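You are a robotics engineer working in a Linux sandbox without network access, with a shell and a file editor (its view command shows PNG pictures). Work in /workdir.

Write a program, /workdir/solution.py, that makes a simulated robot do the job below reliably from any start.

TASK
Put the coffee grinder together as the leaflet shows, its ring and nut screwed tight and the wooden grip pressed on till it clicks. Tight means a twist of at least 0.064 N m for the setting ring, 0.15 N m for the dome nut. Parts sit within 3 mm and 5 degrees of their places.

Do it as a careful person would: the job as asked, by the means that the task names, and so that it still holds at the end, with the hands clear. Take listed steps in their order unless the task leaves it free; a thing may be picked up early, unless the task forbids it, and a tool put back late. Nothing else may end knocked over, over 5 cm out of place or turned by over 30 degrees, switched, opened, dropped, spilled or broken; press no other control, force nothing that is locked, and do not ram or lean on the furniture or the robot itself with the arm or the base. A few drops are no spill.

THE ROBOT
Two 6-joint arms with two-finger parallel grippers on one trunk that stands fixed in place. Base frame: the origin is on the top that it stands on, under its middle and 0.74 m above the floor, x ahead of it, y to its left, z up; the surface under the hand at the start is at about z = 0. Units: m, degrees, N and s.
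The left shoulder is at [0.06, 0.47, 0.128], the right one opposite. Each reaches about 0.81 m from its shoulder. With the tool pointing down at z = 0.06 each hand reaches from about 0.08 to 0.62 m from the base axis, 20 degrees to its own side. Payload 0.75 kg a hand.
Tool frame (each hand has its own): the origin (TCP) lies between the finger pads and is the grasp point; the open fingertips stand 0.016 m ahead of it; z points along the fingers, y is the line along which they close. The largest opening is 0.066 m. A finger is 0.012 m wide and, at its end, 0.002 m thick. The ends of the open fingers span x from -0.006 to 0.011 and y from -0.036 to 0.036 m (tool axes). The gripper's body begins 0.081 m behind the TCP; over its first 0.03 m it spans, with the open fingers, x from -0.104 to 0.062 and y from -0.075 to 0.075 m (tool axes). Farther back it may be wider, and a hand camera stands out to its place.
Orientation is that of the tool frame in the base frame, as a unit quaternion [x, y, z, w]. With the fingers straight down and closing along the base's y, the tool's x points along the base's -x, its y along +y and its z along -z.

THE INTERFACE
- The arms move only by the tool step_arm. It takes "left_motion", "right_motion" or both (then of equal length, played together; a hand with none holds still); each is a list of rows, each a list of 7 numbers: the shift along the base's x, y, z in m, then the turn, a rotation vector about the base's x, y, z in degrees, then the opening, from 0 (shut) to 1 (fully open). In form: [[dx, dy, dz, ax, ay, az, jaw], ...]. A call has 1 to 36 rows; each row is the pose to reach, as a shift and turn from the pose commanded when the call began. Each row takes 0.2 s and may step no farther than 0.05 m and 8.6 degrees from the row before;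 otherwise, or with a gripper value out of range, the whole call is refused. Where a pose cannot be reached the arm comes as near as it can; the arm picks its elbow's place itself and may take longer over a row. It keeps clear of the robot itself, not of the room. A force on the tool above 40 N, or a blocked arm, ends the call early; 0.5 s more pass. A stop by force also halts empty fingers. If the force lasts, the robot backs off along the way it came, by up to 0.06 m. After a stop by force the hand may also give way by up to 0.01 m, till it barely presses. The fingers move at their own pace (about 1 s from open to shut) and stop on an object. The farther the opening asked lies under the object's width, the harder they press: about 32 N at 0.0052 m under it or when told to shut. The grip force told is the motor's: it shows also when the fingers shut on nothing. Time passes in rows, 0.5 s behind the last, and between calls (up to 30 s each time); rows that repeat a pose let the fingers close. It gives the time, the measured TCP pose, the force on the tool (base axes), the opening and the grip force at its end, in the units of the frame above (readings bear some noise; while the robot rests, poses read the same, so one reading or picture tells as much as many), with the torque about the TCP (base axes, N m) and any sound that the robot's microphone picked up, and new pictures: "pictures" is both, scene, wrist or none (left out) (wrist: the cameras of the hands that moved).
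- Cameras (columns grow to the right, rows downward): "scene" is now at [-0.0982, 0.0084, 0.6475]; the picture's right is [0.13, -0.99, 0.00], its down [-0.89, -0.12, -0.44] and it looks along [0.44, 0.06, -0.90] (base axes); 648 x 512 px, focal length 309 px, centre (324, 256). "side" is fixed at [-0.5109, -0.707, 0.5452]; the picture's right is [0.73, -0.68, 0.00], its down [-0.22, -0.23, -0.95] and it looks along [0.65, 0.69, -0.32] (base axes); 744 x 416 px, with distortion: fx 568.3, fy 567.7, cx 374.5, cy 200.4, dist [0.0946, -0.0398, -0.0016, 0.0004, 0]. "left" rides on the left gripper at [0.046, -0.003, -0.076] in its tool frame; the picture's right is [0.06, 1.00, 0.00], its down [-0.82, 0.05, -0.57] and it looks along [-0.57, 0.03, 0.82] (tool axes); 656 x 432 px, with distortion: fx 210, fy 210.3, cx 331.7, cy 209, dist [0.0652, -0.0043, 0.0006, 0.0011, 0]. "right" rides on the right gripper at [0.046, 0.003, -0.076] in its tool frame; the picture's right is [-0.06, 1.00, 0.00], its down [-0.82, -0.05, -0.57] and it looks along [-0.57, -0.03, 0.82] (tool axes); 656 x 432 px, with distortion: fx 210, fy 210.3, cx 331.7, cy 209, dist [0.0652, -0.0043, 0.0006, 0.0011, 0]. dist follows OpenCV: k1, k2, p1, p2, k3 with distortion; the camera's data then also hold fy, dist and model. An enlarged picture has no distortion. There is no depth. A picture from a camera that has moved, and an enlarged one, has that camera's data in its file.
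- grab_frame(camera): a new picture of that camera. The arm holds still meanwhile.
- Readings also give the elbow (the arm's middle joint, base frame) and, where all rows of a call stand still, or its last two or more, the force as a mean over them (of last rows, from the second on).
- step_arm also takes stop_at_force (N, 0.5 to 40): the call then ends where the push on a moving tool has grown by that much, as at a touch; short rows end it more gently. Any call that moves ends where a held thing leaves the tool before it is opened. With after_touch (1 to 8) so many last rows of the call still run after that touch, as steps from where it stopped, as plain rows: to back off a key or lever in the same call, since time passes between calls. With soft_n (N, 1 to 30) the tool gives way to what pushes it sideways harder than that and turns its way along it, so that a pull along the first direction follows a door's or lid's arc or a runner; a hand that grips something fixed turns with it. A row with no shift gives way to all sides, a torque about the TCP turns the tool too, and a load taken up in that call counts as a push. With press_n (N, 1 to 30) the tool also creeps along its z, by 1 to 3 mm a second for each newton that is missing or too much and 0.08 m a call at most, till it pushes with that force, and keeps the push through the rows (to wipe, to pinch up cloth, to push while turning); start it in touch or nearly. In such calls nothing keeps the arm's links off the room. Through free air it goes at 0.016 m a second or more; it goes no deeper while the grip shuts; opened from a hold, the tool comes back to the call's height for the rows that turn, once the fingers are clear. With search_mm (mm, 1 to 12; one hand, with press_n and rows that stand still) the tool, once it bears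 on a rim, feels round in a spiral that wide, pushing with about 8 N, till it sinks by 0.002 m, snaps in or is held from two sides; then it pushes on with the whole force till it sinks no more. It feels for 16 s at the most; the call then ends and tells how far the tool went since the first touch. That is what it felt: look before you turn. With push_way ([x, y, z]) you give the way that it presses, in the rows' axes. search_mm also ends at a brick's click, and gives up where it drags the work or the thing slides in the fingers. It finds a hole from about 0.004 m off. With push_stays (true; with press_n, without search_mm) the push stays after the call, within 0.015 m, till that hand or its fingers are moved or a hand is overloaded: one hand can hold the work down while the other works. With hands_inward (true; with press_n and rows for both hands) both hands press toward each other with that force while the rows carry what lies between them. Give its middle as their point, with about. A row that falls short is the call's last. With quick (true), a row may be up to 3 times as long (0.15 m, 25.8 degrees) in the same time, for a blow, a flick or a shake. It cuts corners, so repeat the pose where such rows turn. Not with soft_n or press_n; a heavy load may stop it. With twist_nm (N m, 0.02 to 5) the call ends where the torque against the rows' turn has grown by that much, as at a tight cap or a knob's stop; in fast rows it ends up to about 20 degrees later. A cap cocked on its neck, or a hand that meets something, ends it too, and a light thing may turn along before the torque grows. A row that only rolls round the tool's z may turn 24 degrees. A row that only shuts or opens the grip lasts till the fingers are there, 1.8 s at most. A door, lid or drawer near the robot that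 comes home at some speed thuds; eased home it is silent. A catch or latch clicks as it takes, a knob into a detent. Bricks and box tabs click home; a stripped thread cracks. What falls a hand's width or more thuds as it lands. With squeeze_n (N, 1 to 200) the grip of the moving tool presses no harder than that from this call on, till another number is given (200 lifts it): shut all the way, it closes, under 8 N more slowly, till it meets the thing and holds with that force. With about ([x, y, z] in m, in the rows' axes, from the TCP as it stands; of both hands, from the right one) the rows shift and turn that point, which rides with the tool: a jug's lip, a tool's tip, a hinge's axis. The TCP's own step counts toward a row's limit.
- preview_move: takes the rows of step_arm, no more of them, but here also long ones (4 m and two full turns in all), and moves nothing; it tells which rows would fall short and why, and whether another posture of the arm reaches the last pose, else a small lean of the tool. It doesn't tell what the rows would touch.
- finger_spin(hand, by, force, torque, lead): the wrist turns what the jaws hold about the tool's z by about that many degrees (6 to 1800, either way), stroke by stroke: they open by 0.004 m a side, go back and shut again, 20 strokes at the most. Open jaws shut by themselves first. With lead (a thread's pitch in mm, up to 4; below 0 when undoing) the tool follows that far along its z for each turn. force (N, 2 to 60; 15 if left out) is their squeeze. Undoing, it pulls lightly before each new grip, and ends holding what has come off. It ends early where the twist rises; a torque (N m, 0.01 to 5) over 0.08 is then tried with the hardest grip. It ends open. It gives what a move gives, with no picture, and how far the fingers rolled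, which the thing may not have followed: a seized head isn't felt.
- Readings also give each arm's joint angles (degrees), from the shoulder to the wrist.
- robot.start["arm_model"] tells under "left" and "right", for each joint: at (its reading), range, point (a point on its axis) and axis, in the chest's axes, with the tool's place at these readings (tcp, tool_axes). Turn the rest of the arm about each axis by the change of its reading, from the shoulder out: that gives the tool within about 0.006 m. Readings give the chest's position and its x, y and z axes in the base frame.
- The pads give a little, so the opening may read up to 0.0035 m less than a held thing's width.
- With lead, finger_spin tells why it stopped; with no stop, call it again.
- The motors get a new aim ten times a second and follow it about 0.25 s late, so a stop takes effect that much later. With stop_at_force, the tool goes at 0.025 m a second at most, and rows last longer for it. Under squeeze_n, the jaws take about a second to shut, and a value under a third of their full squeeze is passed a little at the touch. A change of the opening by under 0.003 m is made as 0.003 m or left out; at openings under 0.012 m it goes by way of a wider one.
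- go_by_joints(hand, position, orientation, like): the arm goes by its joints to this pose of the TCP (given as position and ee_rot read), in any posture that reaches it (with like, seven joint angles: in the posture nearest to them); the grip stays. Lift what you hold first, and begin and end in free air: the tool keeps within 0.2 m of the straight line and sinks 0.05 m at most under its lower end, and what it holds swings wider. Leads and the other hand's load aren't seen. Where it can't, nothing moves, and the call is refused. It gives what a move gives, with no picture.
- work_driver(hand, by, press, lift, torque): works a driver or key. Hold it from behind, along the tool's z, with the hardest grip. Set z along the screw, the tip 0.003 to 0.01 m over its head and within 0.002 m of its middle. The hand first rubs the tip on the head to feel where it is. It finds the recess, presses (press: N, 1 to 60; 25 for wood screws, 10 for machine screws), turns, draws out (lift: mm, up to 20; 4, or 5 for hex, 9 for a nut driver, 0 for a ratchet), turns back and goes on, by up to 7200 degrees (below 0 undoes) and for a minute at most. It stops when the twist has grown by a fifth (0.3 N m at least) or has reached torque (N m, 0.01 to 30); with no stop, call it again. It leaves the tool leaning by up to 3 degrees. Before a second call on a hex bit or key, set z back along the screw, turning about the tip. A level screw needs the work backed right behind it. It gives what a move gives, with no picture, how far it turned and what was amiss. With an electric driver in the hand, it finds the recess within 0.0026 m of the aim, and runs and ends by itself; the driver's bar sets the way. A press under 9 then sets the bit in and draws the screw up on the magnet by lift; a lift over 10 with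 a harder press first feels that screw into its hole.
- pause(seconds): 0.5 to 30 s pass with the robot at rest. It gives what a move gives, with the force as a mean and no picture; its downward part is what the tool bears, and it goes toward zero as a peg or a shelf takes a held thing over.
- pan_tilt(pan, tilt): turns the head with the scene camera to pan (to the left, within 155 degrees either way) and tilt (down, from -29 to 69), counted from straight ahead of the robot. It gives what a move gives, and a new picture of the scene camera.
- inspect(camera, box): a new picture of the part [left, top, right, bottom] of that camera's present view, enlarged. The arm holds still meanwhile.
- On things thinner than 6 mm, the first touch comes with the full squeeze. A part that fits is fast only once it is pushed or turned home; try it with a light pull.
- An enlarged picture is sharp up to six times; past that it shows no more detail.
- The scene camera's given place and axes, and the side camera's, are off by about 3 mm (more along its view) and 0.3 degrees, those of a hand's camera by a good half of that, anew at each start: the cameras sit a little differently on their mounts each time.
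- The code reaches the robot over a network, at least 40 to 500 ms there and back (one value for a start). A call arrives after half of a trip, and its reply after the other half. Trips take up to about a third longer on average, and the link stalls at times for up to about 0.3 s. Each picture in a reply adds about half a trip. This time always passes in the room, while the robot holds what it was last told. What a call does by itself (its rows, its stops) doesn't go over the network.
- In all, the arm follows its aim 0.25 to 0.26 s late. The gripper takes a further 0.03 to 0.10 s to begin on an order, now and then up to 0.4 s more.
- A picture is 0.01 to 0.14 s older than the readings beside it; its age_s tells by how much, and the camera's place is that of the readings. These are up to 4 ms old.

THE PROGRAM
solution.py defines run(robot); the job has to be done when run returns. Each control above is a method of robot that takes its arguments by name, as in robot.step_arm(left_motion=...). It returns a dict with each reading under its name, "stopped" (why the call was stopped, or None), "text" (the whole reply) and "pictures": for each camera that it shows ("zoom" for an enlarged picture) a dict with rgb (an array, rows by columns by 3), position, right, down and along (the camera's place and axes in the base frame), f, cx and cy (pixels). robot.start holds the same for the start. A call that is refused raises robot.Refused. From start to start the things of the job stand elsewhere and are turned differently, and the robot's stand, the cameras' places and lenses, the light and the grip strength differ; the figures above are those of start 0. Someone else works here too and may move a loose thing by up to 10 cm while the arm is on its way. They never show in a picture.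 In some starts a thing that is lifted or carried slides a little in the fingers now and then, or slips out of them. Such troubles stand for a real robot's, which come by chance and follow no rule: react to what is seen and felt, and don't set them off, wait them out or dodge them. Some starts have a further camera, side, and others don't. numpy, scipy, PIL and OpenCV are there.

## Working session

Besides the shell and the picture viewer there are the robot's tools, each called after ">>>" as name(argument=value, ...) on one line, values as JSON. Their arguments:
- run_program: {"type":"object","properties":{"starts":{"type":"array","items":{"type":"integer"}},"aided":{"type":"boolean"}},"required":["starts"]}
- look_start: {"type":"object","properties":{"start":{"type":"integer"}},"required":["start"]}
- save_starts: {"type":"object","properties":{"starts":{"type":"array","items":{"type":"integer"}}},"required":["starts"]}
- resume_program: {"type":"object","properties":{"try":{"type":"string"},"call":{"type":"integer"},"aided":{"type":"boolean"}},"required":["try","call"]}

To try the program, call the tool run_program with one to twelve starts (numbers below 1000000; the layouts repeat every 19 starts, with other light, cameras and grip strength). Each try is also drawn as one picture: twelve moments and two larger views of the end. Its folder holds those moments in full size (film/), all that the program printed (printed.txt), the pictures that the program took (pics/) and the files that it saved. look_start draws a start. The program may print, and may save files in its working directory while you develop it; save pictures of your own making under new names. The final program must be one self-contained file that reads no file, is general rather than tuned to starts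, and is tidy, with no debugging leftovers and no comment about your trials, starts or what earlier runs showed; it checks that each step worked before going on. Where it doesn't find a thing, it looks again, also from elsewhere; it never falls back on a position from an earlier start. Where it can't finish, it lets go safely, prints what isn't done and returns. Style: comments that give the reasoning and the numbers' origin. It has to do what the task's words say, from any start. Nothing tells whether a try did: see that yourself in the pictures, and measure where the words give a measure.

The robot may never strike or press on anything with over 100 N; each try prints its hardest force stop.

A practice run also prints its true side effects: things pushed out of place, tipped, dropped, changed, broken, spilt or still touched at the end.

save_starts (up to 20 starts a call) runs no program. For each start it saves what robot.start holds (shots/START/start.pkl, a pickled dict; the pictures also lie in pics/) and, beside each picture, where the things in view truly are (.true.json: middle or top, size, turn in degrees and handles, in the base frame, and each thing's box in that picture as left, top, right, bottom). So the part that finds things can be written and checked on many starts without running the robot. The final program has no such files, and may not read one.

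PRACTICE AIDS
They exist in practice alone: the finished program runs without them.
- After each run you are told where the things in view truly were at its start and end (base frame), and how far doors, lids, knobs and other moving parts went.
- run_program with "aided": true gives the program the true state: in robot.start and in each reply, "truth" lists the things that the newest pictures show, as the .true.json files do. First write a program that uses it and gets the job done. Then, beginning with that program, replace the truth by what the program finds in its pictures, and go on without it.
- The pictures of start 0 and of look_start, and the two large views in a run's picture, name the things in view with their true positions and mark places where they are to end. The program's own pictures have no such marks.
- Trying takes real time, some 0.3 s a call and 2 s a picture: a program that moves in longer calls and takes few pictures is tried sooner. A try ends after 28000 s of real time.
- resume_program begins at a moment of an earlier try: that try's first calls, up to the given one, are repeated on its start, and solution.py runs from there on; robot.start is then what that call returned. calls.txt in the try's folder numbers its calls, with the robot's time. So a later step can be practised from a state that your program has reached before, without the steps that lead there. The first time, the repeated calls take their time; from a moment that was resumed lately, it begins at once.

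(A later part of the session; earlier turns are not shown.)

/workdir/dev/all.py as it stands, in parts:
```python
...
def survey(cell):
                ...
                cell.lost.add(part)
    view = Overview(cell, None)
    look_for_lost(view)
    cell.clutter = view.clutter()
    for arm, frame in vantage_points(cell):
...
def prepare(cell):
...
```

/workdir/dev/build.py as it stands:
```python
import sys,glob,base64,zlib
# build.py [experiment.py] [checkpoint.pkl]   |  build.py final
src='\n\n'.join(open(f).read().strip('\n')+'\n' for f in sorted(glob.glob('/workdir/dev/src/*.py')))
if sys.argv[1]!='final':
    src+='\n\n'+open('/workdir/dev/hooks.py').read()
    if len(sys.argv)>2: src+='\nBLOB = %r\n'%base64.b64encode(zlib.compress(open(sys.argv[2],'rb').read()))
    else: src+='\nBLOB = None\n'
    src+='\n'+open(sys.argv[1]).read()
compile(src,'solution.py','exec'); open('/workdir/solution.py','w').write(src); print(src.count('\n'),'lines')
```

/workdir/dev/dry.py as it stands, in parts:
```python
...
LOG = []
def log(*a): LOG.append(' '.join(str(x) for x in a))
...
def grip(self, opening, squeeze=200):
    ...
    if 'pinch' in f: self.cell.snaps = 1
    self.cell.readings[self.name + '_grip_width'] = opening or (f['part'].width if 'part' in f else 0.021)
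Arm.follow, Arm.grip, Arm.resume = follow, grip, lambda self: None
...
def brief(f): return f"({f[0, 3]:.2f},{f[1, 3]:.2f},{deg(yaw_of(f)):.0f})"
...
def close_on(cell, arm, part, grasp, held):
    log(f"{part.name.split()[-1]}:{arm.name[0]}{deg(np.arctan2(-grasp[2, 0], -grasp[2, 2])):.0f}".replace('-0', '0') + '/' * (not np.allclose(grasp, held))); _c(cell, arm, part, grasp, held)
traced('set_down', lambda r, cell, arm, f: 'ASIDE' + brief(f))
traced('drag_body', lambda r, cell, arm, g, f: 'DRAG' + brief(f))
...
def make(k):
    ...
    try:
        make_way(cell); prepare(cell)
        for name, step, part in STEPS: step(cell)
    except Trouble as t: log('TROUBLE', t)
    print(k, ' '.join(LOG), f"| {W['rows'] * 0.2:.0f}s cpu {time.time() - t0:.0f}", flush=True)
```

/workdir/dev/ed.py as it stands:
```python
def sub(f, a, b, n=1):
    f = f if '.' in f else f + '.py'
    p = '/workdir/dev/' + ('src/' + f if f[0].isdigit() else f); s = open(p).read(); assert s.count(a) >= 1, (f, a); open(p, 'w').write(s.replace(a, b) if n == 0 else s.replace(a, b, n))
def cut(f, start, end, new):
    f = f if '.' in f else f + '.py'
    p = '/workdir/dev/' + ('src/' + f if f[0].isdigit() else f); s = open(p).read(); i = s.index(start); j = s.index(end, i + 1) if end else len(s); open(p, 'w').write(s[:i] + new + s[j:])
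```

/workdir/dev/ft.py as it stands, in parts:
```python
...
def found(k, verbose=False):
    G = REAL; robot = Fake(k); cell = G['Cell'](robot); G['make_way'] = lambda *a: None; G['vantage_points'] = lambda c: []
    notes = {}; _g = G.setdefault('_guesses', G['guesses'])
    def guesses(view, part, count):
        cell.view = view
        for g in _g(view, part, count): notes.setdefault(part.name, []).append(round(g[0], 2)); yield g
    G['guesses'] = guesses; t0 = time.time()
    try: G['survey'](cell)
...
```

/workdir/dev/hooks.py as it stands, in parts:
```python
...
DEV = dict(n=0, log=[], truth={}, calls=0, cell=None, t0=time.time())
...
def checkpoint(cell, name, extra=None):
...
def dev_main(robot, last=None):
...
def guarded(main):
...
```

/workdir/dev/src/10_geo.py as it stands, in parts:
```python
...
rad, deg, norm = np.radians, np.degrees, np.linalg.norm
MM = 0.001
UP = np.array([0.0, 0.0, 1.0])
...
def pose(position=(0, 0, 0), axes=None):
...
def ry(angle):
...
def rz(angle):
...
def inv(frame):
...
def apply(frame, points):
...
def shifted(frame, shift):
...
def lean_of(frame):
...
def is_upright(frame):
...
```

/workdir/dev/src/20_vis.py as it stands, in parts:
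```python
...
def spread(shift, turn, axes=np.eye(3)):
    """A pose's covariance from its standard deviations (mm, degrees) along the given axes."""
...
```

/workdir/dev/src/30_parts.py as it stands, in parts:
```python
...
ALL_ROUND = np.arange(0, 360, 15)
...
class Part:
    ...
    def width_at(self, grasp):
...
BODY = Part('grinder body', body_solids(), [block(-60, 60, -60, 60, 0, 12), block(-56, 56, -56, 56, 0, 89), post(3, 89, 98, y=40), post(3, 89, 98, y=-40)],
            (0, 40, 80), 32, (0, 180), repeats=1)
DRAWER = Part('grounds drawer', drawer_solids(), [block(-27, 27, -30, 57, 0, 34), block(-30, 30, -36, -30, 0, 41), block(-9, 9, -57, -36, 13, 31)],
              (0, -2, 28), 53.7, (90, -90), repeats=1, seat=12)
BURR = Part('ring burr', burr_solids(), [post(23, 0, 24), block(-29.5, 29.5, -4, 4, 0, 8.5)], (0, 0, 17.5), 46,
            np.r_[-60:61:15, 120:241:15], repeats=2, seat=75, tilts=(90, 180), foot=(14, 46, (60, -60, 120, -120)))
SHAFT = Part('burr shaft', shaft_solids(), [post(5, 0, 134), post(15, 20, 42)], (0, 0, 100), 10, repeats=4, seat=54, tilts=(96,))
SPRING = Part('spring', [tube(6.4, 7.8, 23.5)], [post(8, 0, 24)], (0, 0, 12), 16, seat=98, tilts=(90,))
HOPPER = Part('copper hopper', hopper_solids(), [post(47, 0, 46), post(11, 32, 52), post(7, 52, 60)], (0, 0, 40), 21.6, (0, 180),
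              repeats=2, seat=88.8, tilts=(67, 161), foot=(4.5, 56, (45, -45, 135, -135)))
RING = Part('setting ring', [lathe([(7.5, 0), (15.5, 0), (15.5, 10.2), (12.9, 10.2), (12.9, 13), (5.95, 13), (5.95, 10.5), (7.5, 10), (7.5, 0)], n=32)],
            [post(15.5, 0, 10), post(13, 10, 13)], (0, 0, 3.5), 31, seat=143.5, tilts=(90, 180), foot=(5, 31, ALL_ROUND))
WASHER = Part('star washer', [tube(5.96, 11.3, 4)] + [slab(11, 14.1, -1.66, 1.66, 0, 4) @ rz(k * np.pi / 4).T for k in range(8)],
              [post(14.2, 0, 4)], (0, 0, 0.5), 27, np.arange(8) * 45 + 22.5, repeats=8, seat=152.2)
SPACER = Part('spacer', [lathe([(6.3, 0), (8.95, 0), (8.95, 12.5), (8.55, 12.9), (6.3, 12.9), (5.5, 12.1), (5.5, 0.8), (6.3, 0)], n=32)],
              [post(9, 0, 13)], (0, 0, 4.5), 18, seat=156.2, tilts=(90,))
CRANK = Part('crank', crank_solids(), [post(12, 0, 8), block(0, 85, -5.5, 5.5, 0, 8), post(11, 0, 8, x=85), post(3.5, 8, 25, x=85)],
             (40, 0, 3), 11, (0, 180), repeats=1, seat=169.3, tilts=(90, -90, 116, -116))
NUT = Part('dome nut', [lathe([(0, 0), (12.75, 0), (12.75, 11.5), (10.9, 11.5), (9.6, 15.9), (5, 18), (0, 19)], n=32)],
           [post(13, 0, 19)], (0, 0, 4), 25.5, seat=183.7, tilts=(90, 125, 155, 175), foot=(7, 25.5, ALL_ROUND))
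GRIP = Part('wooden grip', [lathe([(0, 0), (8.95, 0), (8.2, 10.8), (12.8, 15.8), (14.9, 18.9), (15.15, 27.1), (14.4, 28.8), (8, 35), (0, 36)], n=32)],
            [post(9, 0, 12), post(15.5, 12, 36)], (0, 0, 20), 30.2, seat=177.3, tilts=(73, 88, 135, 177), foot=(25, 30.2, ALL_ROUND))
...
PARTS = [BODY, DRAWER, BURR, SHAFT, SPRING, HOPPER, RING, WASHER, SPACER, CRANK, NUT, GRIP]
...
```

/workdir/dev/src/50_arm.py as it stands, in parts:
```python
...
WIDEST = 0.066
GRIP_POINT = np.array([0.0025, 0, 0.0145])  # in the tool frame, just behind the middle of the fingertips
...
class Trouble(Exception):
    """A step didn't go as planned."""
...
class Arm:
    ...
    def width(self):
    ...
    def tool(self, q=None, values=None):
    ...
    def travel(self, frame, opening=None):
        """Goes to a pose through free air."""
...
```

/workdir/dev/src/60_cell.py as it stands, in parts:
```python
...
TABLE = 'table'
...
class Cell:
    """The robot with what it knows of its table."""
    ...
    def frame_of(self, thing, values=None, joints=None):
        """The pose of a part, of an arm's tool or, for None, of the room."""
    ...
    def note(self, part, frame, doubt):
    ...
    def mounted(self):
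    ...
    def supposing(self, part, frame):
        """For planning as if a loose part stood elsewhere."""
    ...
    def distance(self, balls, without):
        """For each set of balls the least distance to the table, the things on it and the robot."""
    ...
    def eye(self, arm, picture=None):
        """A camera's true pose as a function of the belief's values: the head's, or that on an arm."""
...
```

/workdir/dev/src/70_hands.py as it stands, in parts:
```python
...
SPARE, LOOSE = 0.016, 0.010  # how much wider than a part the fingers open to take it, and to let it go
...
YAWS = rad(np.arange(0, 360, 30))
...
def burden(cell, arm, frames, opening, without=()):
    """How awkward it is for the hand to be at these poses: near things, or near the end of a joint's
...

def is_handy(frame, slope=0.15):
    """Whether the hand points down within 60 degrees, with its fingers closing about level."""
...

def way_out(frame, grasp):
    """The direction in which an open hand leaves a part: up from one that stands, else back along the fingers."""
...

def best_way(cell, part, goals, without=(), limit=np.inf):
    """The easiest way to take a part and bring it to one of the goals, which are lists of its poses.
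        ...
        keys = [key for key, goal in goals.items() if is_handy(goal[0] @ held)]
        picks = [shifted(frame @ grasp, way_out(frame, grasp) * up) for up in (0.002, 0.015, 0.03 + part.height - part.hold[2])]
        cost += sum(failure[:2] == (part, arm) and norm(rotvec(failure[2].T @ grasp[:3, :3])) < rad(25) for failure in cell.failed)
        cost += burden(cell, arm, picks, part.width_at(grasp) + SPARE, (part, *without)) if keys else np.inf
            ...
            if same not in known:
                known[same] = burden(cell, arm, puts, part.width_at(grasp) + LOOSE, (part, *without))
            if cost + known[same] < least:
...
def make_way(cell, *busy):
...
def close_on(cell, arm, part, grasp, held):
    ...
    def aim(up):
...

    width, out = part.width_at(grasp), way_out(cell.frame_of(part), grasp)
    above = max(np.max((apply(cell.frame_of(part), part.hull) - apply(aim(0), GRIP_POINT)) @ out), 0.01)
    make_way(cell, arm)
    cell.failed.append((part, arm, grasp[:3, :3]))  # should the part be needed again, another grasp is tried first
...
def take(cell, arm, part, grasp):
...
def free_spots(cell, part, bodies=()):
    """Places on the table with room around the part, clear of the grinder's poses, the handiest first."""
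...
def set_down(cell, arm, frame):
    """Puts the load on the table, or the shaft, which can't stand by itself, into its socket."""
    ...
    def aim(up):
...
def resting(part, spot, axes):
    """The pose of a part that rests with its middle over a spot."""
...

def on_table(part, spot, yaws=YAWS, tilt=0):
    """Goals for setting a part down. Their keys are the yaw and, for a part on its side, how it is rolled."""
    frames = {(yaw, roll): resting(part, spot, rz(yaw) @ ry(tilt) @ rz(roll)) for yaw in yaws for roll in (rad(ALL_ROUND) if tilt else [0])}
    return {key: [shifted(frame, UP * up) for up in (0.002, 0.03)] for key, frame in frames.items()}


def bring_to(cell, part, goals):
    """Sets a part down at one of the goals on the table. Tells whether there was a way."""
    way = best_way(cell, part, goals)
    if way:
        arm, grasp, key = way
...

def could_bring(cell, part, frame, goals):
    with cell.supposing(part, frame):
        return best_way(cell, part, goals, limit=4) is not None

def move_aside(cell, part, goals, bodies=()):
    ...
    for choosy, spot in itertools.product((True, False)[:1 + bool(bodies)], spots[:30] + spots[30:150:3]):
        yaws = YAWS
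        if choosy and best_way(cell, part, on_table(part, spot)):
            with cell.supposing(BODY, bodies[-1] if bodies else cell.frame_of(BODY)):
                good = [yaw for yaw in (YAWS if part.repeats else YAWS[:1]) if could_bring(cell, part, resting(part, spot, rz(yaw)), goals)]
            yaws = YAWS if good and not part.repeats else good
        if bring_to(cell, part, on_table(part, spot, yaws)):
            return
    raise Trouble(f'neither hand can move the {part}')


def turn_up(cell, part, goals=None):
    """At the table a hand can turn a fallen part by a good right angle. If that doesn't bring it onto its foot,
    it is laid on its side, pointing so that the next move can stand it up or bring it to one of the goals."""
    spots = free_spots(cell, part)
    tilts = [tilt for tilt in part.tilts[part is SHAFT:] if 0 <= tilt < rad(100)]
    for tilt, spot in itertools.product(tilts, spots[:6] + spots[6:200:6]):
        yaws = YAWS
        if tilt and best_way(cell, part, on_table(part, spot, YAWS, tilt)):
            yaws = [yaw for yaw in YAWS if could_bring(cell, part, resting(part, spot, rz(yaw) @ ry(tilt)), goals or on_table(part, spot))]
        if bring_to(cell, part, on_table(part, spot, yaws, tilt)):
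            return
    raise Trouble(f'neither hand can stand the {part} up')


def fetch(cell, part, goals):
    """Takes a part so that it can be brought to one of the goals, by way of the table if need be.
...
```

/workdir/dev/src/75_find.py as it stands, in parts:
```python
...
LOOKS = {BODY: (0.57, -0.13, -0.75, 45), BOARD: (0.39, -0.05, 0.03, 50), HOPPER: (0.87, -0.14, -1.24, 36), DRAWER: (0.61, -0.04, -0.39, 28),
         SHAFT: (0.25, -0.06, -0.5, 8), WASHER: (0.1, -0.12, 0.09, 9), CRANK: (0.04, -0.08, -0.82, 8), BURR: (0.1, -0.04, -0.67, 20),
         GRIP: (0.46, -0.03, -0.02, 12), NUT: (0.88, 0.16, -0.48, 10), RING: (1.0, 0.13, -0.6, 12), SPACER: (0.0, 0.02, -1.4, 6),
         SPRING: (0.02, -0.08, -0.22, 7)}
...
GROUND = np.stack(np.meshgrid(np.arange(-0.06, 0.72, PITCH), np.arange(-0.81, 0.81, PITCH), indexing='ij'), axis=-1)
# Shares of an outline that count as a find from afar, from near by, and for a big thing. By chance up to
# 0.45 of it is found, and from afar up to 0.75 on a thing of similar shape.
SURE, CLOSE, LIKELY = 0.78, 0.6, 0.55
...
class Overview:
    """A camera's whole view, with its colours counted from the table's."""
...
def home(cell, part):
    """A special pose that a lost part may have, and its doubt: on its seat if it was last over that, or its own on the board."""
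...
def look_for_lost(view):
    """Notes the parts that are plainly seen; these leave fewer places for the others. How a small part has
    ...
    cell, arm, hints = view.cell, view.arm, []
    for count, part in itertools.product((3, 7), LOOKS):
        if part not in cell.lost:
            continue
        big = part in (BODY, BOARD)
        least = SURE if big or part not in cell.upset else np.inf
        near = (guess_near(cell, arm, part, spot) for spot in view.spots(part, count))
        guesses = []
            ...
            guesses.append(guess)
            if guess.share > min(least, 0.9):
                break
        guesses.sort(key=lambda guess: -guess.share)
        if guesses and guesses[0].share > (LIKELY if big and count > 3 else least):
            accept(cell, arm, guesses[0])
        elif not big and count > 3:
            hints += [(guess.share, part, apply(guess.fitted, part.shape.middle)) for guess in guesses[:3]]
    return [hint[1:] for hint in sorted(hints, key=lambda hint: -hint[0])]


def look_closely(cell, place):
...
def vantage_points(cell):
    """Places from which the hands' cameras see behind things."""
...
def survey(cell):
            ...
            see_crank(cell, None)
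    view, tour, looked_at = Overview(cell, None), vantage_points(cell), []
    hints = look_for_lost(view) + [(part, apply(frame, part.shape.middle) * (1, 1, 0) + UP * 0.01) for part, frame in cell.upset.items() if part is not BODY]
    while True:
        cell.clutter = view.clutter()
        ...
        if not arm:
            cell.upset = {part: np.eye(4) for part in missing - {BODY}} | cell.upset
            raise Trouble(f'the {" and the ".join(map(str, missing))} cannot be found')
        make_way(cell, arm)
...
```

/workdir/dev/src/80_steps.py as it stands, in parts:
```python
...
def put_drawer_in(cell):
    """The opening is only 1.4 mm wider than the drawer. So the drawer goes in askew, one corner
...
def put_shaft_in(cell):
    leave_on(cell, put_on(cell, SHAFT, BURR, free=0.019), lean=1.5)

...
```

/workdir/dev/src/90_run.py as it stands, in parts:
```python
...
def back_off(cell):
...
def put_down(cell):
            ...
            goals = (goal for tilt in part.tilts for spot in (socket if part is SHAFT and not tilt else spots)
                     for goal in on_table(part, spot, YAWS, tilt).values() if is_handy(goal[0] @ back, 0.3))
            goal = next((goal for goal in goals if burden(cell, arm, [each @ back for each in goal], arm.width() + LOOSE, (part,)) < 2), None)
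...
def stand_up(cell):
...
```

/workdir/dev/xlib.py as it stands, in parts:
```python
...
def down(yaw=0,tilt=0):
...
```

```bash
cd /workdir/dev; cat > /tmp/e3.py <<'EOF'
import sys; sys.path.insert(0,'/workdir/dev')
from ed import *
sub('75_find', '''            hints += [(guess.share, part, apply(guess.fitted, part.shape.middle)) for guess in guesses[:3]]
''', '''            hints += [(guess.share, part, apply(guess.fitted, part.shape.middle)) for guess in guesses[:3]]
            hints += [(1, part, apply(home(cell, part)[0], part.shape.middle))] if home(cell, part) else []
            hints += [(LIKELY, part, np.r_[cell.upset[part][:2, 3], 0.01])] if part in cell.upset else []
''')
sub('75_find', '''    view, tour, looked_at = Overview(cell, None), vantage_points(cell), []
    hints = look_for_lost(view) + [(part, apply(frame, part.shape.middle) * (1, 1, 0) + UP * 0.01) for part, frame in cell.upset.items() if part is not BODY]
''', '''    view = Overview(cell, None)
    hints, tour, looked_at = look_for_lost(view), vantage_points(cell), []
''')
sub('75_find', '''            cell.upset = {part: np.eye(4) for part in missing - {BODY}} | cell.upset
''', '')
sub('dry.py', "make_way(cell); prepare(cell)", "make_way(cell)")
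sub('dry.py', "or (f['part'].width if 'part' in f else 0.021)", "or (f['width'] if 'width' in f else f['part'].width if 'part' in f else 0.021)")
sub('dry.py', "'ASIDE' + brief(f))", "'ASIDE' + brief(f) + ('' if is_upright(f) else f't{deg(lean_of(f)):.0f}'))")
sub('dry.py', "    log(f\"{part.name.split()[-1]}:{arm.name[0]}{deg(np.arctan2(-grasp[2, 0], -grasp[2, 2])):.0f}\"", "    w = cell.frame_of(part) @ grasp; log(f\"{part.name.split()[-1]}:{arm.name[0]}{deg(np.arctan2(-w[2, 0], -w[2, 2])):.0f}\"")
sub('ft.py', '''_g = G.setdefault('_guesses', G['guesses'])
    def guesses(view, part, count):
        cell.view = view
        for g in _g(view, part, count): notes.setdefault(part.name, []).append(round(g[0], 2)); yield g
    G['guesses'] = guesses; t0 = time.time()''', '''G['calibrate'] = lambda *a: None; G['look_closely'] = lambda cell, place: print('   close', (place * 1000).round(), cell.lost)
    for name in ('guess_near', 'guess_home'):
        def wrapped(*a, f=G.setdefault('_' + name, G[name])):
            g = f(*a)
            if g: notes.setdefault(g.part.name, []).append(round(g.share, 2))
            return g
        G[name] = wrapped
    t0 = time.time()''')
EOF
python3 /tmp/e3.py; (python3 dry.py 0 1 2 3 4 5 6 7 8 9 > /tmp/d1.txt 2>&1 &) ; sleep 5; timeout 560 python3 ft.py 2>&1 | tail -60; cat /tmp/d1.txt
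```

```text
   close [ 77. 336.  12.] {ring burr}
   close [ 262. -421.   12.] {ring burr}
   close [504. 519.  12.] {ring burr}
Traceback (most recent call last):
  File "/workdir/dev/ft.py", line 39, in <module>
    cell = found(k, True); im = np.zeros((330, 660, 3), np.uint8)
  File "/workdir/dev/ft.py", line 25, in found
    try: G['survey'](cell)
         ~~~~~~~~~~~^^^^^^
  File "all.py", line 1795, in survey
    arm, frame = next(tour, (None, None))
                 ~~~~^^^^^^^^^^^^^^^^^^^^
TypeError: 'list' object is not an iterator
0 (0.35,0.11,-63) body:l0 DRAG(0.33,0.07,-43) drawer:l-15 burr:l-15 shaft:r30 spring:r30 hopper:l30 ring:l-15 washer:l15 spacer:r45 crank:l30 nut:l0 pr0.1 grip:l30 pr0.1 | 493s cpu 14
```

```bash
cd /workdir/dev; sed -i "s/G\['vantage_points'\] = lambda c: \[\]/G['vantage_points'] = lambda c: iter([])/" ft.py; timeout 560 python3 ft.py 2>&1 | tail -60; cat /tmp/d1.txt
```

```text
   close [ 77. 336.  12.] {ring burr}
   close [ 262. -421.   12.] {ring burr}
   close [504. 519.  12.] {ring burr}
the ring burr cannot be found
38 body86!![-3.  5. -0.]-180 boar81 hopp78 draw78/34/23/79 shaf92 wash88 cran87 burr70/24/19/72/26/24/24/25/18/19 grip85 nut50/83 ring83 spac85 spri83 | 38 pics 8s 218 blocks
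   close [ 459. -287.    6.] {spacer}
   close [ 334. -113.   14.] {spacer}
   close [219. 605.   7.] {spacer}
the spacer cannot be found
40 body89!![-0. -2. -0.]180 boar81 hopp84 draw80 shaf92 wash88 cran84 burr78 grip88 nut83 ring24/91 spac9/70/8/9/8/21/26/26/23 spri93 | 35 pics 7s 156 blocks
   close [202. 523.  12.] {dome nut, ring burr}
   close [150. 201.  10.] {dome nut, ring burr}
   close [211. 538.  10.] {dome nut, ring burr}
   close [ 409. -462.   10.] {dome nut, ring burr}
   close [448. 433.  12.] {dome nut, ring burr}
   close [ 482. -617.   12.] {dome nut, ring burr}
the dome nut and the ring burr cannot be found
43 body21/85!![ 2. -4. -0.]180 boar79 hopp79 draw79 shaf87 wash83 cran88 burr78/25/20/77/21/26/18/20/27/13 grip87 nut49/74/43/73/42/36/36/31/51/36 ring82 spac89 spri95 | 43 pics 8s 224 blocks
   close [ 254. -408.    6.] {setting ring}
   close [ 433. -410.    7.] {setting ring}
   close [ 347. -503.    5.] {setting ring}
the setting ring cannot be found
45 body87!![ 1. -3. -0.]-180 boar77/29/56/79 hopp83 draw83 shaf16/14/18/93 wash44/30/30/84 cran82!![ 7. -7. -8.]0 burr83 grip87 nut93 ring28/31/24/28/31/25/32/33/33/32 spac90 spri88 | 43 pics 11s 208 blocks
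   close [160. 333.  12.] {copper hopper, ring burr}
   close [429. 216.  30.] {copper hopper, ring burr}
   close [417. 213.  12.] {copper hopper, ring burr}
   close [ 529. -627.   12.] {copper hopper, ring burr}
   close [ 521. -321.   30.] {copper hopper, ring burr}
   close [ 355. -399.   30.] {copper hopper, ring burr}
the copper hopper and the ring burr cannot be found
47 body89 boar83 hopp75/17/13/74/14/14/19/12/17 draw83 shaf90!![ 5. -8. -0.]-3 wash82 cran89 burr74/37/19/75/38/25/14/25/10/23 grip84 nut49/88 ring78 spac80 spri83 | 42 pics 10s 233 blocks
   close [335. -27.  20.] {spring, star washer}
   close [375. 279.  12.] {spring, star washer}
   close [ 45. 765.  12.] {spring, star washer}
   close [ 527. -136.   12.] {spring, star washer}
   close [528. 625.   2.] {spring, star washer}
the star washer and the spring cannot be found
48 body83 boar84 hopp80 draw83 shaf87 wash77/41/24/77/42/27/26/10/23/31 cran85 burr85 grip87 nut46/90 ring82 spac79 spri71/17/71/17/10/32/25/38 | 45 pics 8s 214 blocks
50 body82 boar75/74/26/75/74/58/48/30/57/48 hopp79 draw80 shaf27/18/21/89 wash40/31/31/78 cran21/54/23/80!![ 3. -4. 22.]-0 burr79 grip90 nut52/92 ring87 spac89 spri84 | 45 pics 18s 201 blocks
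53 body89 boar60/32/77/59/77/49/39/29/46/41 hopp87 draw79 shaf19/12/23/95 wash45/25/45/86 cran67/36/25/86!![-5. -1. 12.]0 burr85 grip90 nut58/88 ring87 spac88 spri93 | 45 pics 17s 213 blocks
54 body92 boar27/76/77/75/75/58/34/55/41/56 hopp84 draw85 shaf19/14/28/96 wash24/41/30/82 cran72/23/37/89!![1. 9. 3.]0 burr82!![ 0. 10.  0.]-1 grip88 nut84 ring78!![1. 9. 0.]0 spac91 spri97 | 44 pics 16s 181 blocks
56 body87 boar79 hopp85 draw83 shaf94 wash87 cran90 burr80 grip88 nut55/94 ring86 spac90 spri92 | 27 pics 6s 227 blocks
0 (0.35,0.11,-63) body:l0 DRAG(0.33,0.07,-43) drawer:l-15 burr:l-15 shaft:r30 spring:r30 hopper:l30 ring:l-15 washer:l15 spacer:r45 crank:l30 nut:l0 pr0.1 grip:l30 pr0.1 | 493s cpu 14
1 (0.33,0.19,117) body:l0 DRAG(0.29,0.05,157) drawer:l15 ASIDE(0.14,0.16,0) drawer:l-15/ burr:l0 shaft:r30 spring:r30 hopper:l30 ring:r30 washer:r30 spacer:l-30 crank:r15 nut:l15 pr0.1 grip:r45 pr0.1 SPINnut | 583s cpu 23
2 (0.28,0.04,-51) body:l0 DRAG(0.27,0.05,-151) drawer:l15 burr:l0 shaft:r15 spring:r15 hopper:l0 ring:r-30 washer:r15 spacer:l0 crank:r-15 nut:r15 pr0.1 grip:r15 pr0.1 SPINnut | 539s cpu 12
3 (0.22,0.13,-86) body:l0 DRAG(0.21,0.11,-166) drawer:l0 ASIDE(0.20,0.30,-150) drawer:l30 burr:l-30 shaft:r30 spring:r30 hopper:l0 ring:l0 washer:r30 spacer:r45 crank:r-15 nut:r30 pr0.0 grip:r-15 pr0.0 SPINnut | 542s cpu 15
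4 (0.37,0.14,-82) crank:l-30 ASIDE(0.12,0.16,150) spacer:l-15 ASIDE(0.14,0.08,90) body:l0 DRAG(0.27,0.05,178) drawer:l-15 burr:l0 shaft:r15 spring:l0 hopper:l0 ring:l0 washer:r15 spacer:l30 crank:l30 nut:l15 pr0.1 grip:r15 pr0.1 SPINnut | 552s cpu 35
5 (0.32,0.03,-7) body:l0 DRAG(0.23,0.03,153) drawer:l-15 burr:l0 shaft:r15 spring:r15 hopper:l0 ring:r-30 washer:r15 spacer:r15 crank:r0 nut:l0 pr0.2 grip:l-30 pr0.2 SPINnut | 567s cpu 15
6 (0.27,0.02,-100) body:l0 DRAG(0.23,0.03,-160) drawer:l15 burr:l-30 shaft:r15 spring:r15 hopper:l0 ring:l0 washer:r15 spacer:r15 crank:r0 nut:r15 pr0.0 grip:r15 pr0.0 SPINnut | 526s cpu 11
```

```bash
cd /workdir/dev; cat > /tmp/e4.py <<'EOF'
import sys; sys.path.insert(0,'/workdir/dev')
from ed import *
sub('75_find', '''    for count, part in itertools.product((3, 7), LOOKS):
''', '''    for (count, for_big), part in itertools.product(((3, 0.7), (7, LIKELY)), LOOKS):
''')
sub('75_find', '''        least = SURE if big or part not in cell.upset else np.inf
''', '''        least = for_big if big else np.inf if part in cell.upset else SURE
''')
sub('75_find', "if guess.share > min(least, 0.9):", "if guess.share > max(least, SURE):")
sub('75_find', "guesses[0].share > (LIKELY if big and count > 3 else least):", "guesses[0].share > least:")
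sub('75_find', '''# Shares of an outline that count as a find from afar, from near by, and for a big thing. By chance''', '''# Shares of an outline that count as a find from afar, from near by, and at a pinch for a big thing. By chance''')
EOF
python3 /tmp/e4.py; cat > d6.py <<'EOF'
# dry run of standing fallen parts up: d6.py k...
from dry import *
import dry
for k in map(int, sys.argv[1:]):
    rng = np.random.default_rng(k)
    LOG.clear(); cell = make(k); make_way(cell); put_drawer_in(cell); LOG.clear()
    for name, step, part in STEPS[1:]:
        if part and part is not CRANK and len(part.tilts) > 1:
            t0 = time.time(); keep = cell.frame_of(part); tilt = rng.choice(part.tilts[1:])
            for _ in range(100):
                spot = (keep[:3, 3] + rng.normal(0, 0.04, 3)) * (1, 1, 0); f = resting(part, spot, rz(rng.uniform(0, 7)) @ ry(tilt) @ rz(rng.uniform(-0.5, 0.5)))
                pts = apply(f, part.hull)
                if cell.distance(np.column_stack([pts, np.zeros(len(pts))])[None], (TABLE, part, *cell.arms))[0] > 0: break
            cell.note(part, f, spread(0.1, 0.1)); LOG.clear(); log(f'{part.name.split()[-1]}@{deg(tilt):.0f}{brief(f)}')
            try:
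                stand_up(cell)
                if part is SHAFT: step(cell)
            except Trouble as t:
                log('TROUBLE', t)
                for a in cell.arms: a.load = None
                cell.note(part, keep, spread(0.1, 0.1))
            print(k, ' '.join(LOG), f'cpu {time.time() - t0:.0f}', flush=True)
        try:
            if part not in cell.mounted(): step(cell)
        except Trouble as t: print(k, 'LATER', t); break
EOF
(timeout 560 python3 d6.py 0 1 2 > /tmp/d1.txt 2>&1 &) ; timeout 560 python3 d6.py 3 4 5; sleep 10; cat /tmp/d1.txt
```

```text
3 burr@180(-0.08,0.32,-138) TROUBLE neither hand can stand the ring burr up cpu 9
3 shaft@96(0.30,-0.20,154) shaft:r-1 ASIDE(0.52,-0.07,99)t96 shaft:r36 cpu 1
3 spring@90(0.32,-0.18,173) spring:r-38 ASIDE(0.18,-0.08,150) cpu 1
3 hopper@67(0.38,0.08,129) TROUBLE neither hand can stand the copper hopper up cpu 4
3 ring@180(0.37,0.03,103) ring:l45 ASIDE(0.34,-0.01,-3)t90 ring:r-38 [tight 2 park] ASIDE(0.34,-0.02,-30) cpu 5
3 spacer@90(0.14,0.06,102) TROUBLE neither hand can stand the spacer up cpu 23
3 nut@155(0.09,0.02,-73) TROUBLE neither hand can stand the dome nut up cpu 44
3 grip@88(0.15,0.02,22) grip:r-28 ASIDE(0.14,-0.04,180) cpu 3
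4 burr@180(0.23,0.53,71) burr:l45 ASIDE(0.16,0.25,-0)t90 burr:l-30 ASIDE(0.16,0.26,90) cpu 3
4 shaft@96(0.40,-0.35,-98) shaft:r-36 cpu 0
4 spring@90(0.45,0.12,0) spring:l-38 ASIDE(0.42,0.12,-120) cpu 0
4 hopper@161(0.41,0.31,89) hopper:l-39 ASIDE(0.35,0.24,171)t67 hopper:l-53 ASIDE(0.36,0.23,141)t67 hopper:l-53 ASIDE(0.35,0.24,-129)t67 hopper:l53 ASIDE(0.35,0.24,171)t67 cpu 4
4 LATER neither hand can bring the copper hopper to its place
5 burr@180(0.20,0.48,-159) burr:l-45 TROUBLE the left hand cannot go straight there cpu 2
5 shaft@96(0.34,-0.19,137) shaft:r-36 cpu 0
5 spring@90(0.14,-0.10,-110) spring:r15 ASIDE(0.16,-0.29,180)t90 spring:r-37 ASIDE(0.08,-0.14,150) cpu 12
5 hopper@161(0.35,0.34,-149) TROUBLE neither hand can stand the copper hopper up cpu 3
5 ring@180(0.49,-0.03,169) ring:r-30 ASIDE(0.46,-0.19,30)t90 ring:r-38 ASIDE(0.46,-0.18,30) cpu 9
5 spacer@90(0.07,-0.05,16) spacer:r53 ASIDE(0.12,-0.06,150) cpu 0
5 nut@155(0.16,0.16,-144) nut:l58 ASIDE(0.16,0.17,0)t90 nut:l-37 ASIDE(0.14,0.16,-150) cpu 9
5 grip@88(0.05,0.07,101) grip:l-28 ASIDE(0.10,0.12,-60) cpu 0
0 burr@180(0.13,0.37,177) burr:l-45 ASIDE(0.19,0.29,150)t90 burr:l-30 ASIDE(0.10,0.16,180) cpu 10
0 shaft@96(0.31,-0.19,-175) shaft:r6 ASIDE(0.01,-0.24,-111)t96 shaft:r-6 ASIDE(0.01,-0.24,-111)t96 shaft:r-36 ASIDE(0.02,-0.27,-81)t96 TROUBLE neither hand can bring the burr shaft to its place cpu 2
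0 spring@90(0.45,-0.12,80) spring:r45 ASIDE(0.44,-0.08,90) cpu 0
0 hopper@161(0.38,0.30,69) hopper:l-49 ASIDE(0.30,0.29,-159)t67 hopper:l-53 ASIDE(0.30,0.29,-159)t67 hopper:l-53 ASIDE(0.30,0.29,-159)t67 hopper:l53 ASIDE(0.30,0.29,-159)t67 cpu 7
0 LATER neither hand can bring the copper hopper to its place
1 burr@90(0.27,0.53,35) burr:l-45 ASIDE(0.14,0.08,-120) cpu 0
1 shaft@96(0.53,-0.15,-11) shaft:r36 cpu 0
all.py:1204: RuntimeWarning: invalid value encountered in arccos
  options.append((np.arccos(-tool[2, 2]) / rad(45) + 8 * abs(tool[2, 1]), held, held))
1 spring@90(0.51,-0.17,115) spring:r0 ASIDE(0.15,-0.07,-60)t90 spring:r-38 ASIDE(0.14,-0.08,120) cpu 3
1 hopper@161(0.35,0.38,156) hopper:l-46 ASIDE(0.17,0.20,171)t67 hopper:l-53 ASIDE(0.17,0.20,171)t67 hopper:l-53 ASIDE(0.17,0.20,171)t67 hopper:l53 ASIDE(0.17,0.20,171)t67 cpu 7
1 LATER neither hand can bring the copper hopper to its place
2 burr@180(0.11,0.21,48) burr:l-45 ASIDE(0.12,0.21,-0)t90 burr:l-30 ASIDE(0.10,0.14,0) cpu 6
2 shaft@96(0.40,-0.13,155) shaft:r-9 ASIDE(0.13,-0.30,-111)t96 shaft:r-36 cpu 16
2 spring@90(0.10,-0.08,105) spring:l45 [tight 4 close_on] ASIDE(0.12,0.08,-120) cpu 1
2 hopper@67(0.29,0.34,-153) hopper:l12 ASIDE(0.14,0.18,-150) cpu 0
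2 ring@180(0.07,-0.11,-93) ring:l45 ASIDE(0.16,0.23,180)t90 ring:l-38 TROUBLE the left hand does not reach there cpu 32
2 spacer@90(0.39,0.04,-50) spacer:l-38 ASIDE(0.40,-0.04,-120) cpu 0
2 nut@155(0.25,-0.21,-180) nut:r-27 ASIDE(0.40,-0.05,150)t90 nut:l52 ASIDE(0.40,-0.04,-90) cpu 13
2 grip@73(0.15,-0.04,124) grip:r40 ASIDE(0.39,-0.05,103)t73 grip:l-28 ASIDE(0.40,-0.04,-90) cpu 24
urr:l0 shaft:r30 spring:r30 hopper:l0 ring:l30 washer:l30 spacer:r30 crank:l15 nut:r30 pr0.2 grip:l15 pr0.2 SPINnut | 529s cpu 15all.py:1204: RuntimeWarning: invalid value encountered in arccos
  options.append((np.arccos(-tool[2, 2]) / rad(45) + 8 * abs(tool[2, 1]), held, held))
```

```bash
cd /workdir/dev; cat > /tmp/e5.py <<'EOF'
import sys; sys.path.insert(0,'/workdir/dev')
from ed import *
sub('70_hands', 'np.arccos(-tool[2, 2]) / rad(45) + 8 * abs(tool[2, 1])', '(np.pi - lean_of(tool)) / rad(45) + 8 * abs(tool[2, 1])')
sub('70_hands', 'def is_handy(frame, slope=0.15):', 'def is_handy(frame, slope=0.3):')
sub('90_run', 'is_handy(goal[0] @ back, 0.3)', 'is_handy(goal[0] @ back)')
sub('70_hands', '''        picks = [shifted(frame @ grasp, way_out(frame, grasp) * up) for up in (0.002, 0.015, 0.03 + part.height - part.hold[2])]
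''', '''        out, above = way_out(frame, part, grasp)
        picks = [shifted(frame @ grasp, shift) for shift in (out * 0.002, out * 0.015, out * (above + 0.03), UP * 0.03)]
''')
cut('70_hands', 'def way_out(', 'def best_way(', '''def way_out(frame, part, grasp):
    """The direction in which an open hand leaves a part, and how far the part reaches beyond the
    fingertips that way. It goes up from a part that stands, and back along its fingers from a fallen one."""
    out = UP if is_upright(frame) else -(frame @ grasp)[:3, 2]
    return out, max(np.max((apply(frame, part.hull) - apply(frame @ grasp, GRIP_POINT)) @ out), 0.01)


''')
sub('70_hands', '''    width, out = part.width_at(grasp), way_out(cell.frame_of(part), grasp)
    above = max(np.max((apply(cell.frame_of(part), part.hull) - apply(aim(0), GRIP_POINT)) @ out), 0.01)
''', '''    width, (out, above) = part.width_at(grasp), way_out(cell.frame_of(part), part, grasp)
''')
sub('70_hands', '''known[same] = burden(cell, arm, puts, part.width_at(grasp) + LOOSE, (part, *without))''', '''known[same] = burden(cell, arm, puts, part.width_at(grasp) + LOOSE, (part, *without)) + 4 * abs(puts[0][2, 1])''')
cut('70_hands', 'def on_table(', 'def bring_to(', '''def on_table(part, spot, yaws=YAWS, tilt=0):
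    """Goals for setting a part down. Their keys are the yaw and, for a part that isn't on its foot,
    how it is rolled. It mustn't be propped up by a tab."""
    heights = {roll: resting(part, spot, ry(tilt) @ rz(roll))[2, 3] for roll in (rad(ALL_ROUND) if tilt else [0])}
    rolls = [roll for roll, height in heights.items() if height < min(heights.values()) + MM]
    return {(yaw, roll): [shifted(resting(part, spot, rz(yaw) @ ry(tilt) @ rz(roll)), UP * up) for up in (0.002, 0.03)]
            for yaw in yaws for roll in rolls}


''')
cut('70_hands', 'def turn_up(', 'def fetch(', '''def turn_up(cell, part, goals=None):
    """At the table a hand can turn a fallen part by a good right angle. If that doesn't bring it onto its
    foot, it is laid on its side, or at least elsewhere, so that the next move gets it further."""
    spots, now = free_spots(cell, part), lean_of(cell.frame_of(part))
    tilts = [tilt for tilt in part.tilts[part is SHAFT:] if now - rad(115) < tilt < now + rad(20)]
    for tilt, spot in itertools.product(tilts, spots[:6] + spots[6:200:8]):
        if best_way(cell, part, on_table(part, spot, YAWS, tilt)):
            further = goals or on_table(part, spot, YAWS, part.tilts[int(tilt > rad(100))])
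            yaws = [yaw for yaw in YAWS if not tilt or could_bring(cell, part, resting(part, spot, rz(yaw) @ ry(tilt)), further, 5)]
            if bring_to(cell, part, on_table(part, spot, yaws, tilt)):
                return
    raise Trouble(f'neither hand can stand the {part} up')


''')
sub('70_hands', '''def could_bring(cell, part, frame, goals):
    with cell.supposing(part, frame):
        return best_way(cell, part, goals, limit=4) is not None''', '''def could_bring(cell, part, frame, goals, limit=4):
    with cell.supposing(part, frame):
        return best_way(cell, part, goals, limit=limit) is not None''')
sub('70_hands', '''        yaws = YAWS
        if choosy and best_way(cell, part, on_table(part, spot)):
''', '''        if not best_way(cell, part, on_table(part, spot)):
            continue
        yaws = YAWS
        if choosy:
''')
sub('80_steps', 'put_on(cell, SHAFT, BURR, free=0.019)', 'put_on(cell, SHAFT, BURR, rad(ALL_ROUND), free=0.019)')
EOF
python3 /tmp/e5.py; cat > /tmp/h.py <<'EOF'
import sys; sys.path.insert(0,'/workdir/dev')
from dry import *
cell = make(2); 
for p in PARTS:
    if p not in (BODY, HOPPER): cell.lost.add(p)
spot=np.array([0.33,0.3,0])
for roll in (0,15,30,40):
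    s=[]
    for yaw in YAWS:
        cell.note(HOPPER, resting(HOPPER, spot, rz(yaw)@ry(rad(67))@rz(rad(roll))), spread(.1,.1))
        w=best_way(cell,HOPPER,on_table(HOPPER,spot))
        s.append('-' if not w else f"{w[0].name[0]}{deg(np.arctan2(-w[1][0][2,0],-w[1][0][2,2])):.0f}")
    print(roll, s)
print(sorted({round(deg(k[1])) for k in on_table(HOPPER,spot,YAWS,rad(67))}), sorted({round(deg(k[1])) for k in on_table(BURR,spot,YAWS,rad(90))}))
EOF
python3 /tmp/h.py;  (timeout 500 python3 d6.py 0 1 2 > /tmp/d1.txt 2>&1 &) ; timeout 500 python3 d6.py 3 4 5; sleep 40; cat /tmp/d1.txt
```

```text
0 ['l45', 'l-52', 'l-52', 'l-52', 'l-52', 'l-52', 'l-52', 'l-52', 'l-52', 'l-52', 'l45', 'l45']
15 ['l45', 'l-52', 'l-52', 'l-52', 'l-52', 'l-52', 'l-52', 'l-52', 'l-52', 'l45', 'l45', 'l45']
30 ['l-52', 'l-52', 'l-52', 'l-52', 'l-52', 'l-52', 'l-52', 'l-52', 'l45', 'l45', 'l45', 'l45']
40 ['l-52', 'l-52', 'l-52', 'l-52', 'l-52', 'l-52', 'l-52', 'l45', 'l45', 'l45', 'l45', 'l45']
[0, 15, 30, 150, 165, 180, 195, 210, 330, 345] [45, 60, 75, 90, 105, 120, 135, 225, 240, 255, 270, 285, 300, 315]
3 burr@180(-0.08,0.32,-138) TROUBLE neither hand can stand the ring burr up cpu 5
3 shaft@96(0.30,-0.20,154) shaft:r-1 ASIDE(0.49,-0.04,60)t96 shaft:r36 cpu 2
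3 spring@90(0.32,-0.18,173) spring:r-38 ASIDE(0.18,-0.08,150) cpu 1
3 hopper@67(0.38,0.08,129) TROUBLE neither hand can stand the copper hopper up cpu 2
3 ring@180(0.37,0.03,103) ring:r52 ASIDE(0.33,-0.02,90)t90 ring:r-38 ASIDE(0.34,-0.02,150) cpu 4
3 spacer@90(0.14,0.06,102) TROUBLE neither hand can stand the spacer up cpu 12
3 nut@155(0.09,0.02,-73) nut:r55 ASIDE(0.15,-0.04,-180)t125 nut:r-2 ASIDE(0.37,-0.04,-63)t90 nut:r0 ASIDE(0.34,-0.01,27)t90 nut:r-37 ASIDE(0.34,-0.02,-60) cpu 50
3 grip@88(0.15,0.02,22) grip:r-28 ASIDE(0.14,-0.04,180) cpu 0
4 burr@180(0.23,0.53,71) burr:l45 ASIDE(0.16,0.25,-0)t90 burr:l-30 ASIDE(0.16,0.26,90) cpu 2
4 shaft@96(0.40,-0.35,-98) shaft:r-36 cpu 0
4 spring@90(0.45,0.12,0) spring:l-38 ASIDE(0.42,0.12,-120) cpu 0
4 hopper@161(0.41,0.31,89) hopper:l-46 ASIDE(0.32,0.23,-86)t67 hopper:l-19 ASIDE(0.30,0.24,0) cpu 2
4 ring@180(0.16,0.22,-132) ring:l52 ASIDE(0.16,0.21,90)t90 ring:l-38 ASIDE(0.18,0.20,-150) cpu 6
4 spacer@90(0.17,0.08,-118) spacer:l0 ASIDE(0.16,-0.09,-60)t90 spacer:r-37 ASIDE(0.16,-0.08,90) cpu 14
4 nut@155(0.51,0.07,-39) nut:l20 ASIDE(0.42,0.07,-0)t90 nut:r-45 ASIDE(0.42,0.08,120) cpu 3
4 grip@88(0.54,-0.06,118) grip:l43 ASIDE(0.40,-0.06,-120) cpu 1
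5 burr@180(0.20,0.48,-159) burr:l-45 ASIDE(0.23,0.21,30)t90 burr:l-30 ASIDE(0.24,0.20,-60) cpu 2
5 shaft@96(0.34,-0.19,137) shaft:r-36 cpu 0
5 spring@90(0.14,-0.10,-110) spring:r15 ASIDE(0.19,-0.29,150)t90 spring:r-38 ASIDE(0.08,-0.14,150) cpu 13
5 hopper@161(0.35,0.34,-149) hopper:l-31 ASIDE(0.24,0.25,-107)t161 hopper:l4 ASIDE(0.24,0.25,-107)t161 hopper:l34 ASIDE(0.24,0.25,-107)t161 hopper:l4 ASIDE(0.24,0.25,-107)t161 cpu 9
5 LATER neither hand can stand the copper hopper up
0 burr@180(0.13,0.37,177) burr:l-45 ASIDE(0.12,0.19,180)t90 burr:l-30 ASIDE(0.10,0.16,180) cpu 3
0 shaft@96(0.31,-0.19,-175) shaft:r6 ASIDE(0.01,-0.24,-111)t96 shaft:r-36 cpu 1
0 spring@90(0.45,-0.12,80) spring:r45 ASIDE(0.44,-0.08,90) cpu 0
0 hopper@161(0.38,0.30,69) hopper:l-49 ASIDE(0.28,0.25,-26)t67 hopper:l-19 ASIDE(0.08,0.18,-120) cpu 2
0 ring@180(0.40,0.25,-55) ring:l45 ASIDE(0.14,0.19,-180)t90 ring:l-23 ASIDE(0.09,0.12,0)t90 ring:l-37 ASIDE(0.10,0.12,-120) cpu 26
0 spacer@90(0.53,0.09,139) spacer:r52 ASIDE(0.42,-0.06,120) cpu 1
0 nut@125(0.27,0.21,-157) nut:l-5 ASIDE(0.16,0.03,-180)t90 nut:r52 ASIDE(0.16,0.02,120) cpu 2
0 grip@135(0.25,0.14,-113) grip:l15 ASIDE(0.16,0.10,-47)t73 grip:r43 ASIDE(0.16,0.08,120) cpu 3
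1 burr@90(0.27,0.53,35) burr:l-45 ASIDE(0.14,0.08,-120) cpu 0
1 shaft@96(0.53,-0.15,-11) shaft:r36 cpu 0
1 spring@90(0.51,-0.17,115) spring:r0 ASIDE(0.15,-0.07,-60)t90 spring:r-38 ASIDE(0.14,-0.08,120) cpu 3
1 hopper@161(0.35,0.38,156) hopper:l-46 TROUBLE the left hand cannot go straight there cpu 2
1 ring@180(0.18,-0.03,78) ring:r52 ASIDE(0.14,-0.09,-0)t90 ring:r-45 ASIDE(0.14,-0.08,150) cpu 18
1 spacer@90(0.43,0.26,123) spacer:l0 ASIDE(0.14,0.07,180)t90 spacer:l-38 ASIDE(0.14,0.08,-60) cpu 6
1 nut@155(0.50,0.00,-39) nut:l38 ASIDE(0.16,-0.07,-90)t90 nut:r-45 ASIDE(0.16,-0.08,120) cpu 16
1 grip@177(0.39,0.02,-102) grip:r48 ASIDE(0.14,0.02,-3)t88 grip:l43 ASIDE(0.14,0.06,120) cpu 26
2 burr@180(0.11,0.21,48) burr:l-45 ASIDE(0.17,0.19,-150)t90 burr:l-30 ASIDE(0.12,0.14,-30) cpu 7
2 shaft@96(0.40,-0.13,155) shaft:r-9 ASIDE(0.12,-0.25,-141)t96 shaft:r-36 cpu 13
2 spring@90(0.10,-0.08,105) spring:l45 [tight 4 close_on] ASIDE(0.12,0.08,-120) cpu 1
2 hopper@67(0.29,0.34,-153) hopper:l12 ASIDE(0.14,0.18,-150) cpu 0
2 ring@180(0.07,-0.11,-93) ring:l53 ASIDE(0.16,0.19,-0)t90 ring:l-45 ASIDE(0.12,0.10,180) cpu 24
2 spacer@90(0.39,0.04,-50) spacer:l-38 ASIDE(0.40,-0.04,-120) cpu 0
2 nut@155(0.25,-0.21,-180) nut:r-27 ASIDE(0.40,-0.05,150)t90 nut:l53 ASIDE(0.40,-0.04,-90) cpu 10
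2 grip@73(0.15,-0.04,124) grip:r40 ASIDE(0.15,0.19,163)t73 grip:l27 ASIDE(0.12,0.12,-120) cpu 26
```

```bash
cd /workdir/dev; cat > /tmp/e6.py <<'EOF'
import sys; sys.path.insert(0,'/workdir/dev')
from ed import *
cut('70_hands', '''        if best_way(cell, part, on_table(part, spot, YAWS, tilt)):
            further''', '''    raise Trouble(f'neither hand can stand the''', '''        places = on_table(part, spot, YAWS, tilt)
        further = goals or on_table(part, spot, YAWS, part.tilts[int(tilt > rad(100))])
        while way := best_way(cell, part, places):
            if not tilt or could_bring(cell, part, places[way[2]][0], further, 5):
                return carry(cell, part, places, way)
            places = {key: place for key, place in places.items() if key[0] != way[2][0]}
''')
cut('70_hands', 'def bring_to(', 'def could_bring(', '''def carry(cell, part, places, way):
    arm, grasp, key = way
    take(cell, arm, part, grasp)
    set_down(cell, arm, shifted(places[key][0], -UP * 0.002))


''')
sub('70_hands', '''        if bring_to(cell, part, on_table(part, spot, yaws)):
            return
''', '''        places = on_table(part, spot, yaws)
        if way := best_way(cell, part, places):
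            return carry(cell, part, places, way)
''')
EOF
python3 /tmp/e6.py; cat >> hooks.py <<'EOF'
_step_call = Cell.call
def call(self, name, **k):
    if name == 'step_arm' and DEV.get('drop') and any(a.load for a in self.arms):
        key = next(x for x in k if x.endswith('_motion')); rows = k[key]; arm = next(a for a in self.arms if a.name == key[:-7])
        if arm.load and len(rows) > 8:
            n = min(DEV.pop('drop'), len(rows) - 6); rows += [list(rows[-1]) for _ in range(6)]
            for r in rows[n:n + 3]: r[6] = min(1, (arm.width() + 0.008) / WIDEST)
            log('DROP', arm.load, 'at row', n, ((arm.command[:3, 3] + rows[n + 1][:3]) * 1000).round())
    return _step_call(self, name, **k)
Cell.call = call
def true_tilt(part):
    t = DEV['truth'].get(part.name); return f"{t['tilt']:.0f}@{(np.array(t['centre']) * 1000).round().astype(int).tolist()}" if t else '?'
EOF
cat > y4.py <<'EOF'
def main(robot):
    cell = dev_main(robot, last='prepare')
    rng = np.random.default_rng(int(abs(robot.start['left_position'][0]) * 1e5 + abs(robot.start['right_position'][1]) * 1e7))
    parts = [BURR, SPRING, HOPPER, RING, WASHER, SPACER, CRANK, NUT, GRIP, DRAWER]
    for k in rng.permutation(len(parts))[:5]:
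        part, done, t0 = parts[k], [], cell.readings['t']
        def step(cell):
            if done: return
            goals = {yaw: [pose((0.28, 0.05, up), rz(yaw)) for up in (0.14, 0.17)] for yaw in (part.yaws if part.repeats != 1 else YAWS)}
            arm, yaw = fetch(cell, part, goals)
            DEV['drop'] = int(rng.integers(1, 14)); done.append(1)
            arm.travel(goals[yaw][1] @ inv(cell.belief.values[part]))
            raise Trouble('no drop')
        log('===== drop', part); n0 = len(DEV['log'])
        try: attempt(cell, step); res = 'ok'
        except Trouble as t:
            res = 'FAIL ' + str(t)
            with contextlib.suppress(Trouble): back_off(cell); put_down(cell)
            if part in cell.lost or not is_upright(cell.frame_of(part)):
                cell.lost.discard(part); cell.carriers.pop(part, None)
        DEV.pop('drop', None); L = DEV['log'][n0:]
        with open('sum.txt', 'a') as f: f.write(f"{part}: {res} true {true_tilt(part)} found {[l.split('tilt')[-1].strip() for l in L if '   accept' in l]} looks {sum('-- look_closely' in l for l in L)} turns {sum('-- turn_up' in l for l in L)} troubles {sum('TROUBLE' in l for l in L)} {cell.readings['t'] - t0:.0f}s\n")
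        checkpoint(cell, 'd' + part.name.split()[-1])
def print(*a): pass
run = guarded(main)
EOF
timeout 300 python3 d6.py 5 | head -12; python3 build.py y4.py
```

```text
5 burr@180(0.20,0.48,-159) burr:l-45 ASIDE(0.23,0.21,30)t90 burr:l-30 ASIDE(0.24,0.20,-60) cpu 1
5 shaft@96(0.34,-0.19,137) shaft:r-36 cpu 0
5 spring@90(0.14,-0.10,-110) spring:r15 ASIDE(0.19,-0.29,150)t90 spring:r-38 ASIDE(0.08,-0.14,150) cpu 15
5 hopper@161(0.35,0.34,-149) hopper:l-31 ASIDE(0.24,0.27,-107)t161 hopper:l-41 ASIDE(0.23,0.28,176)t67 hopper:l-19 ASIDE(0.24,0.28,90) cpu 3
5 ring@180(0.49,-0.03,169) ring:r-30 ASIDE(0.46,-0.19,30)t90 ring:r-38 ASIDE(0.46,-0.18,30) cpu 10
5 spacer@90(0.07,-0.05,16) spacer:r53 ASIDE(0.12,-0.06,150) cpu 0
5 nut@155(0.16,0.16,-144) nut:l58 [tight 1 set_down] ASIDE(0.14,0.15,90)t90 nut:l-45 [tight 2 close_on] ASIDE(0.14,0.16,-120) cpu 4
5 grip@88(0.05,0.07,101) grip:l-28 ASIDE(0.10,0.12,-60) cpu 0
2657 lines
```

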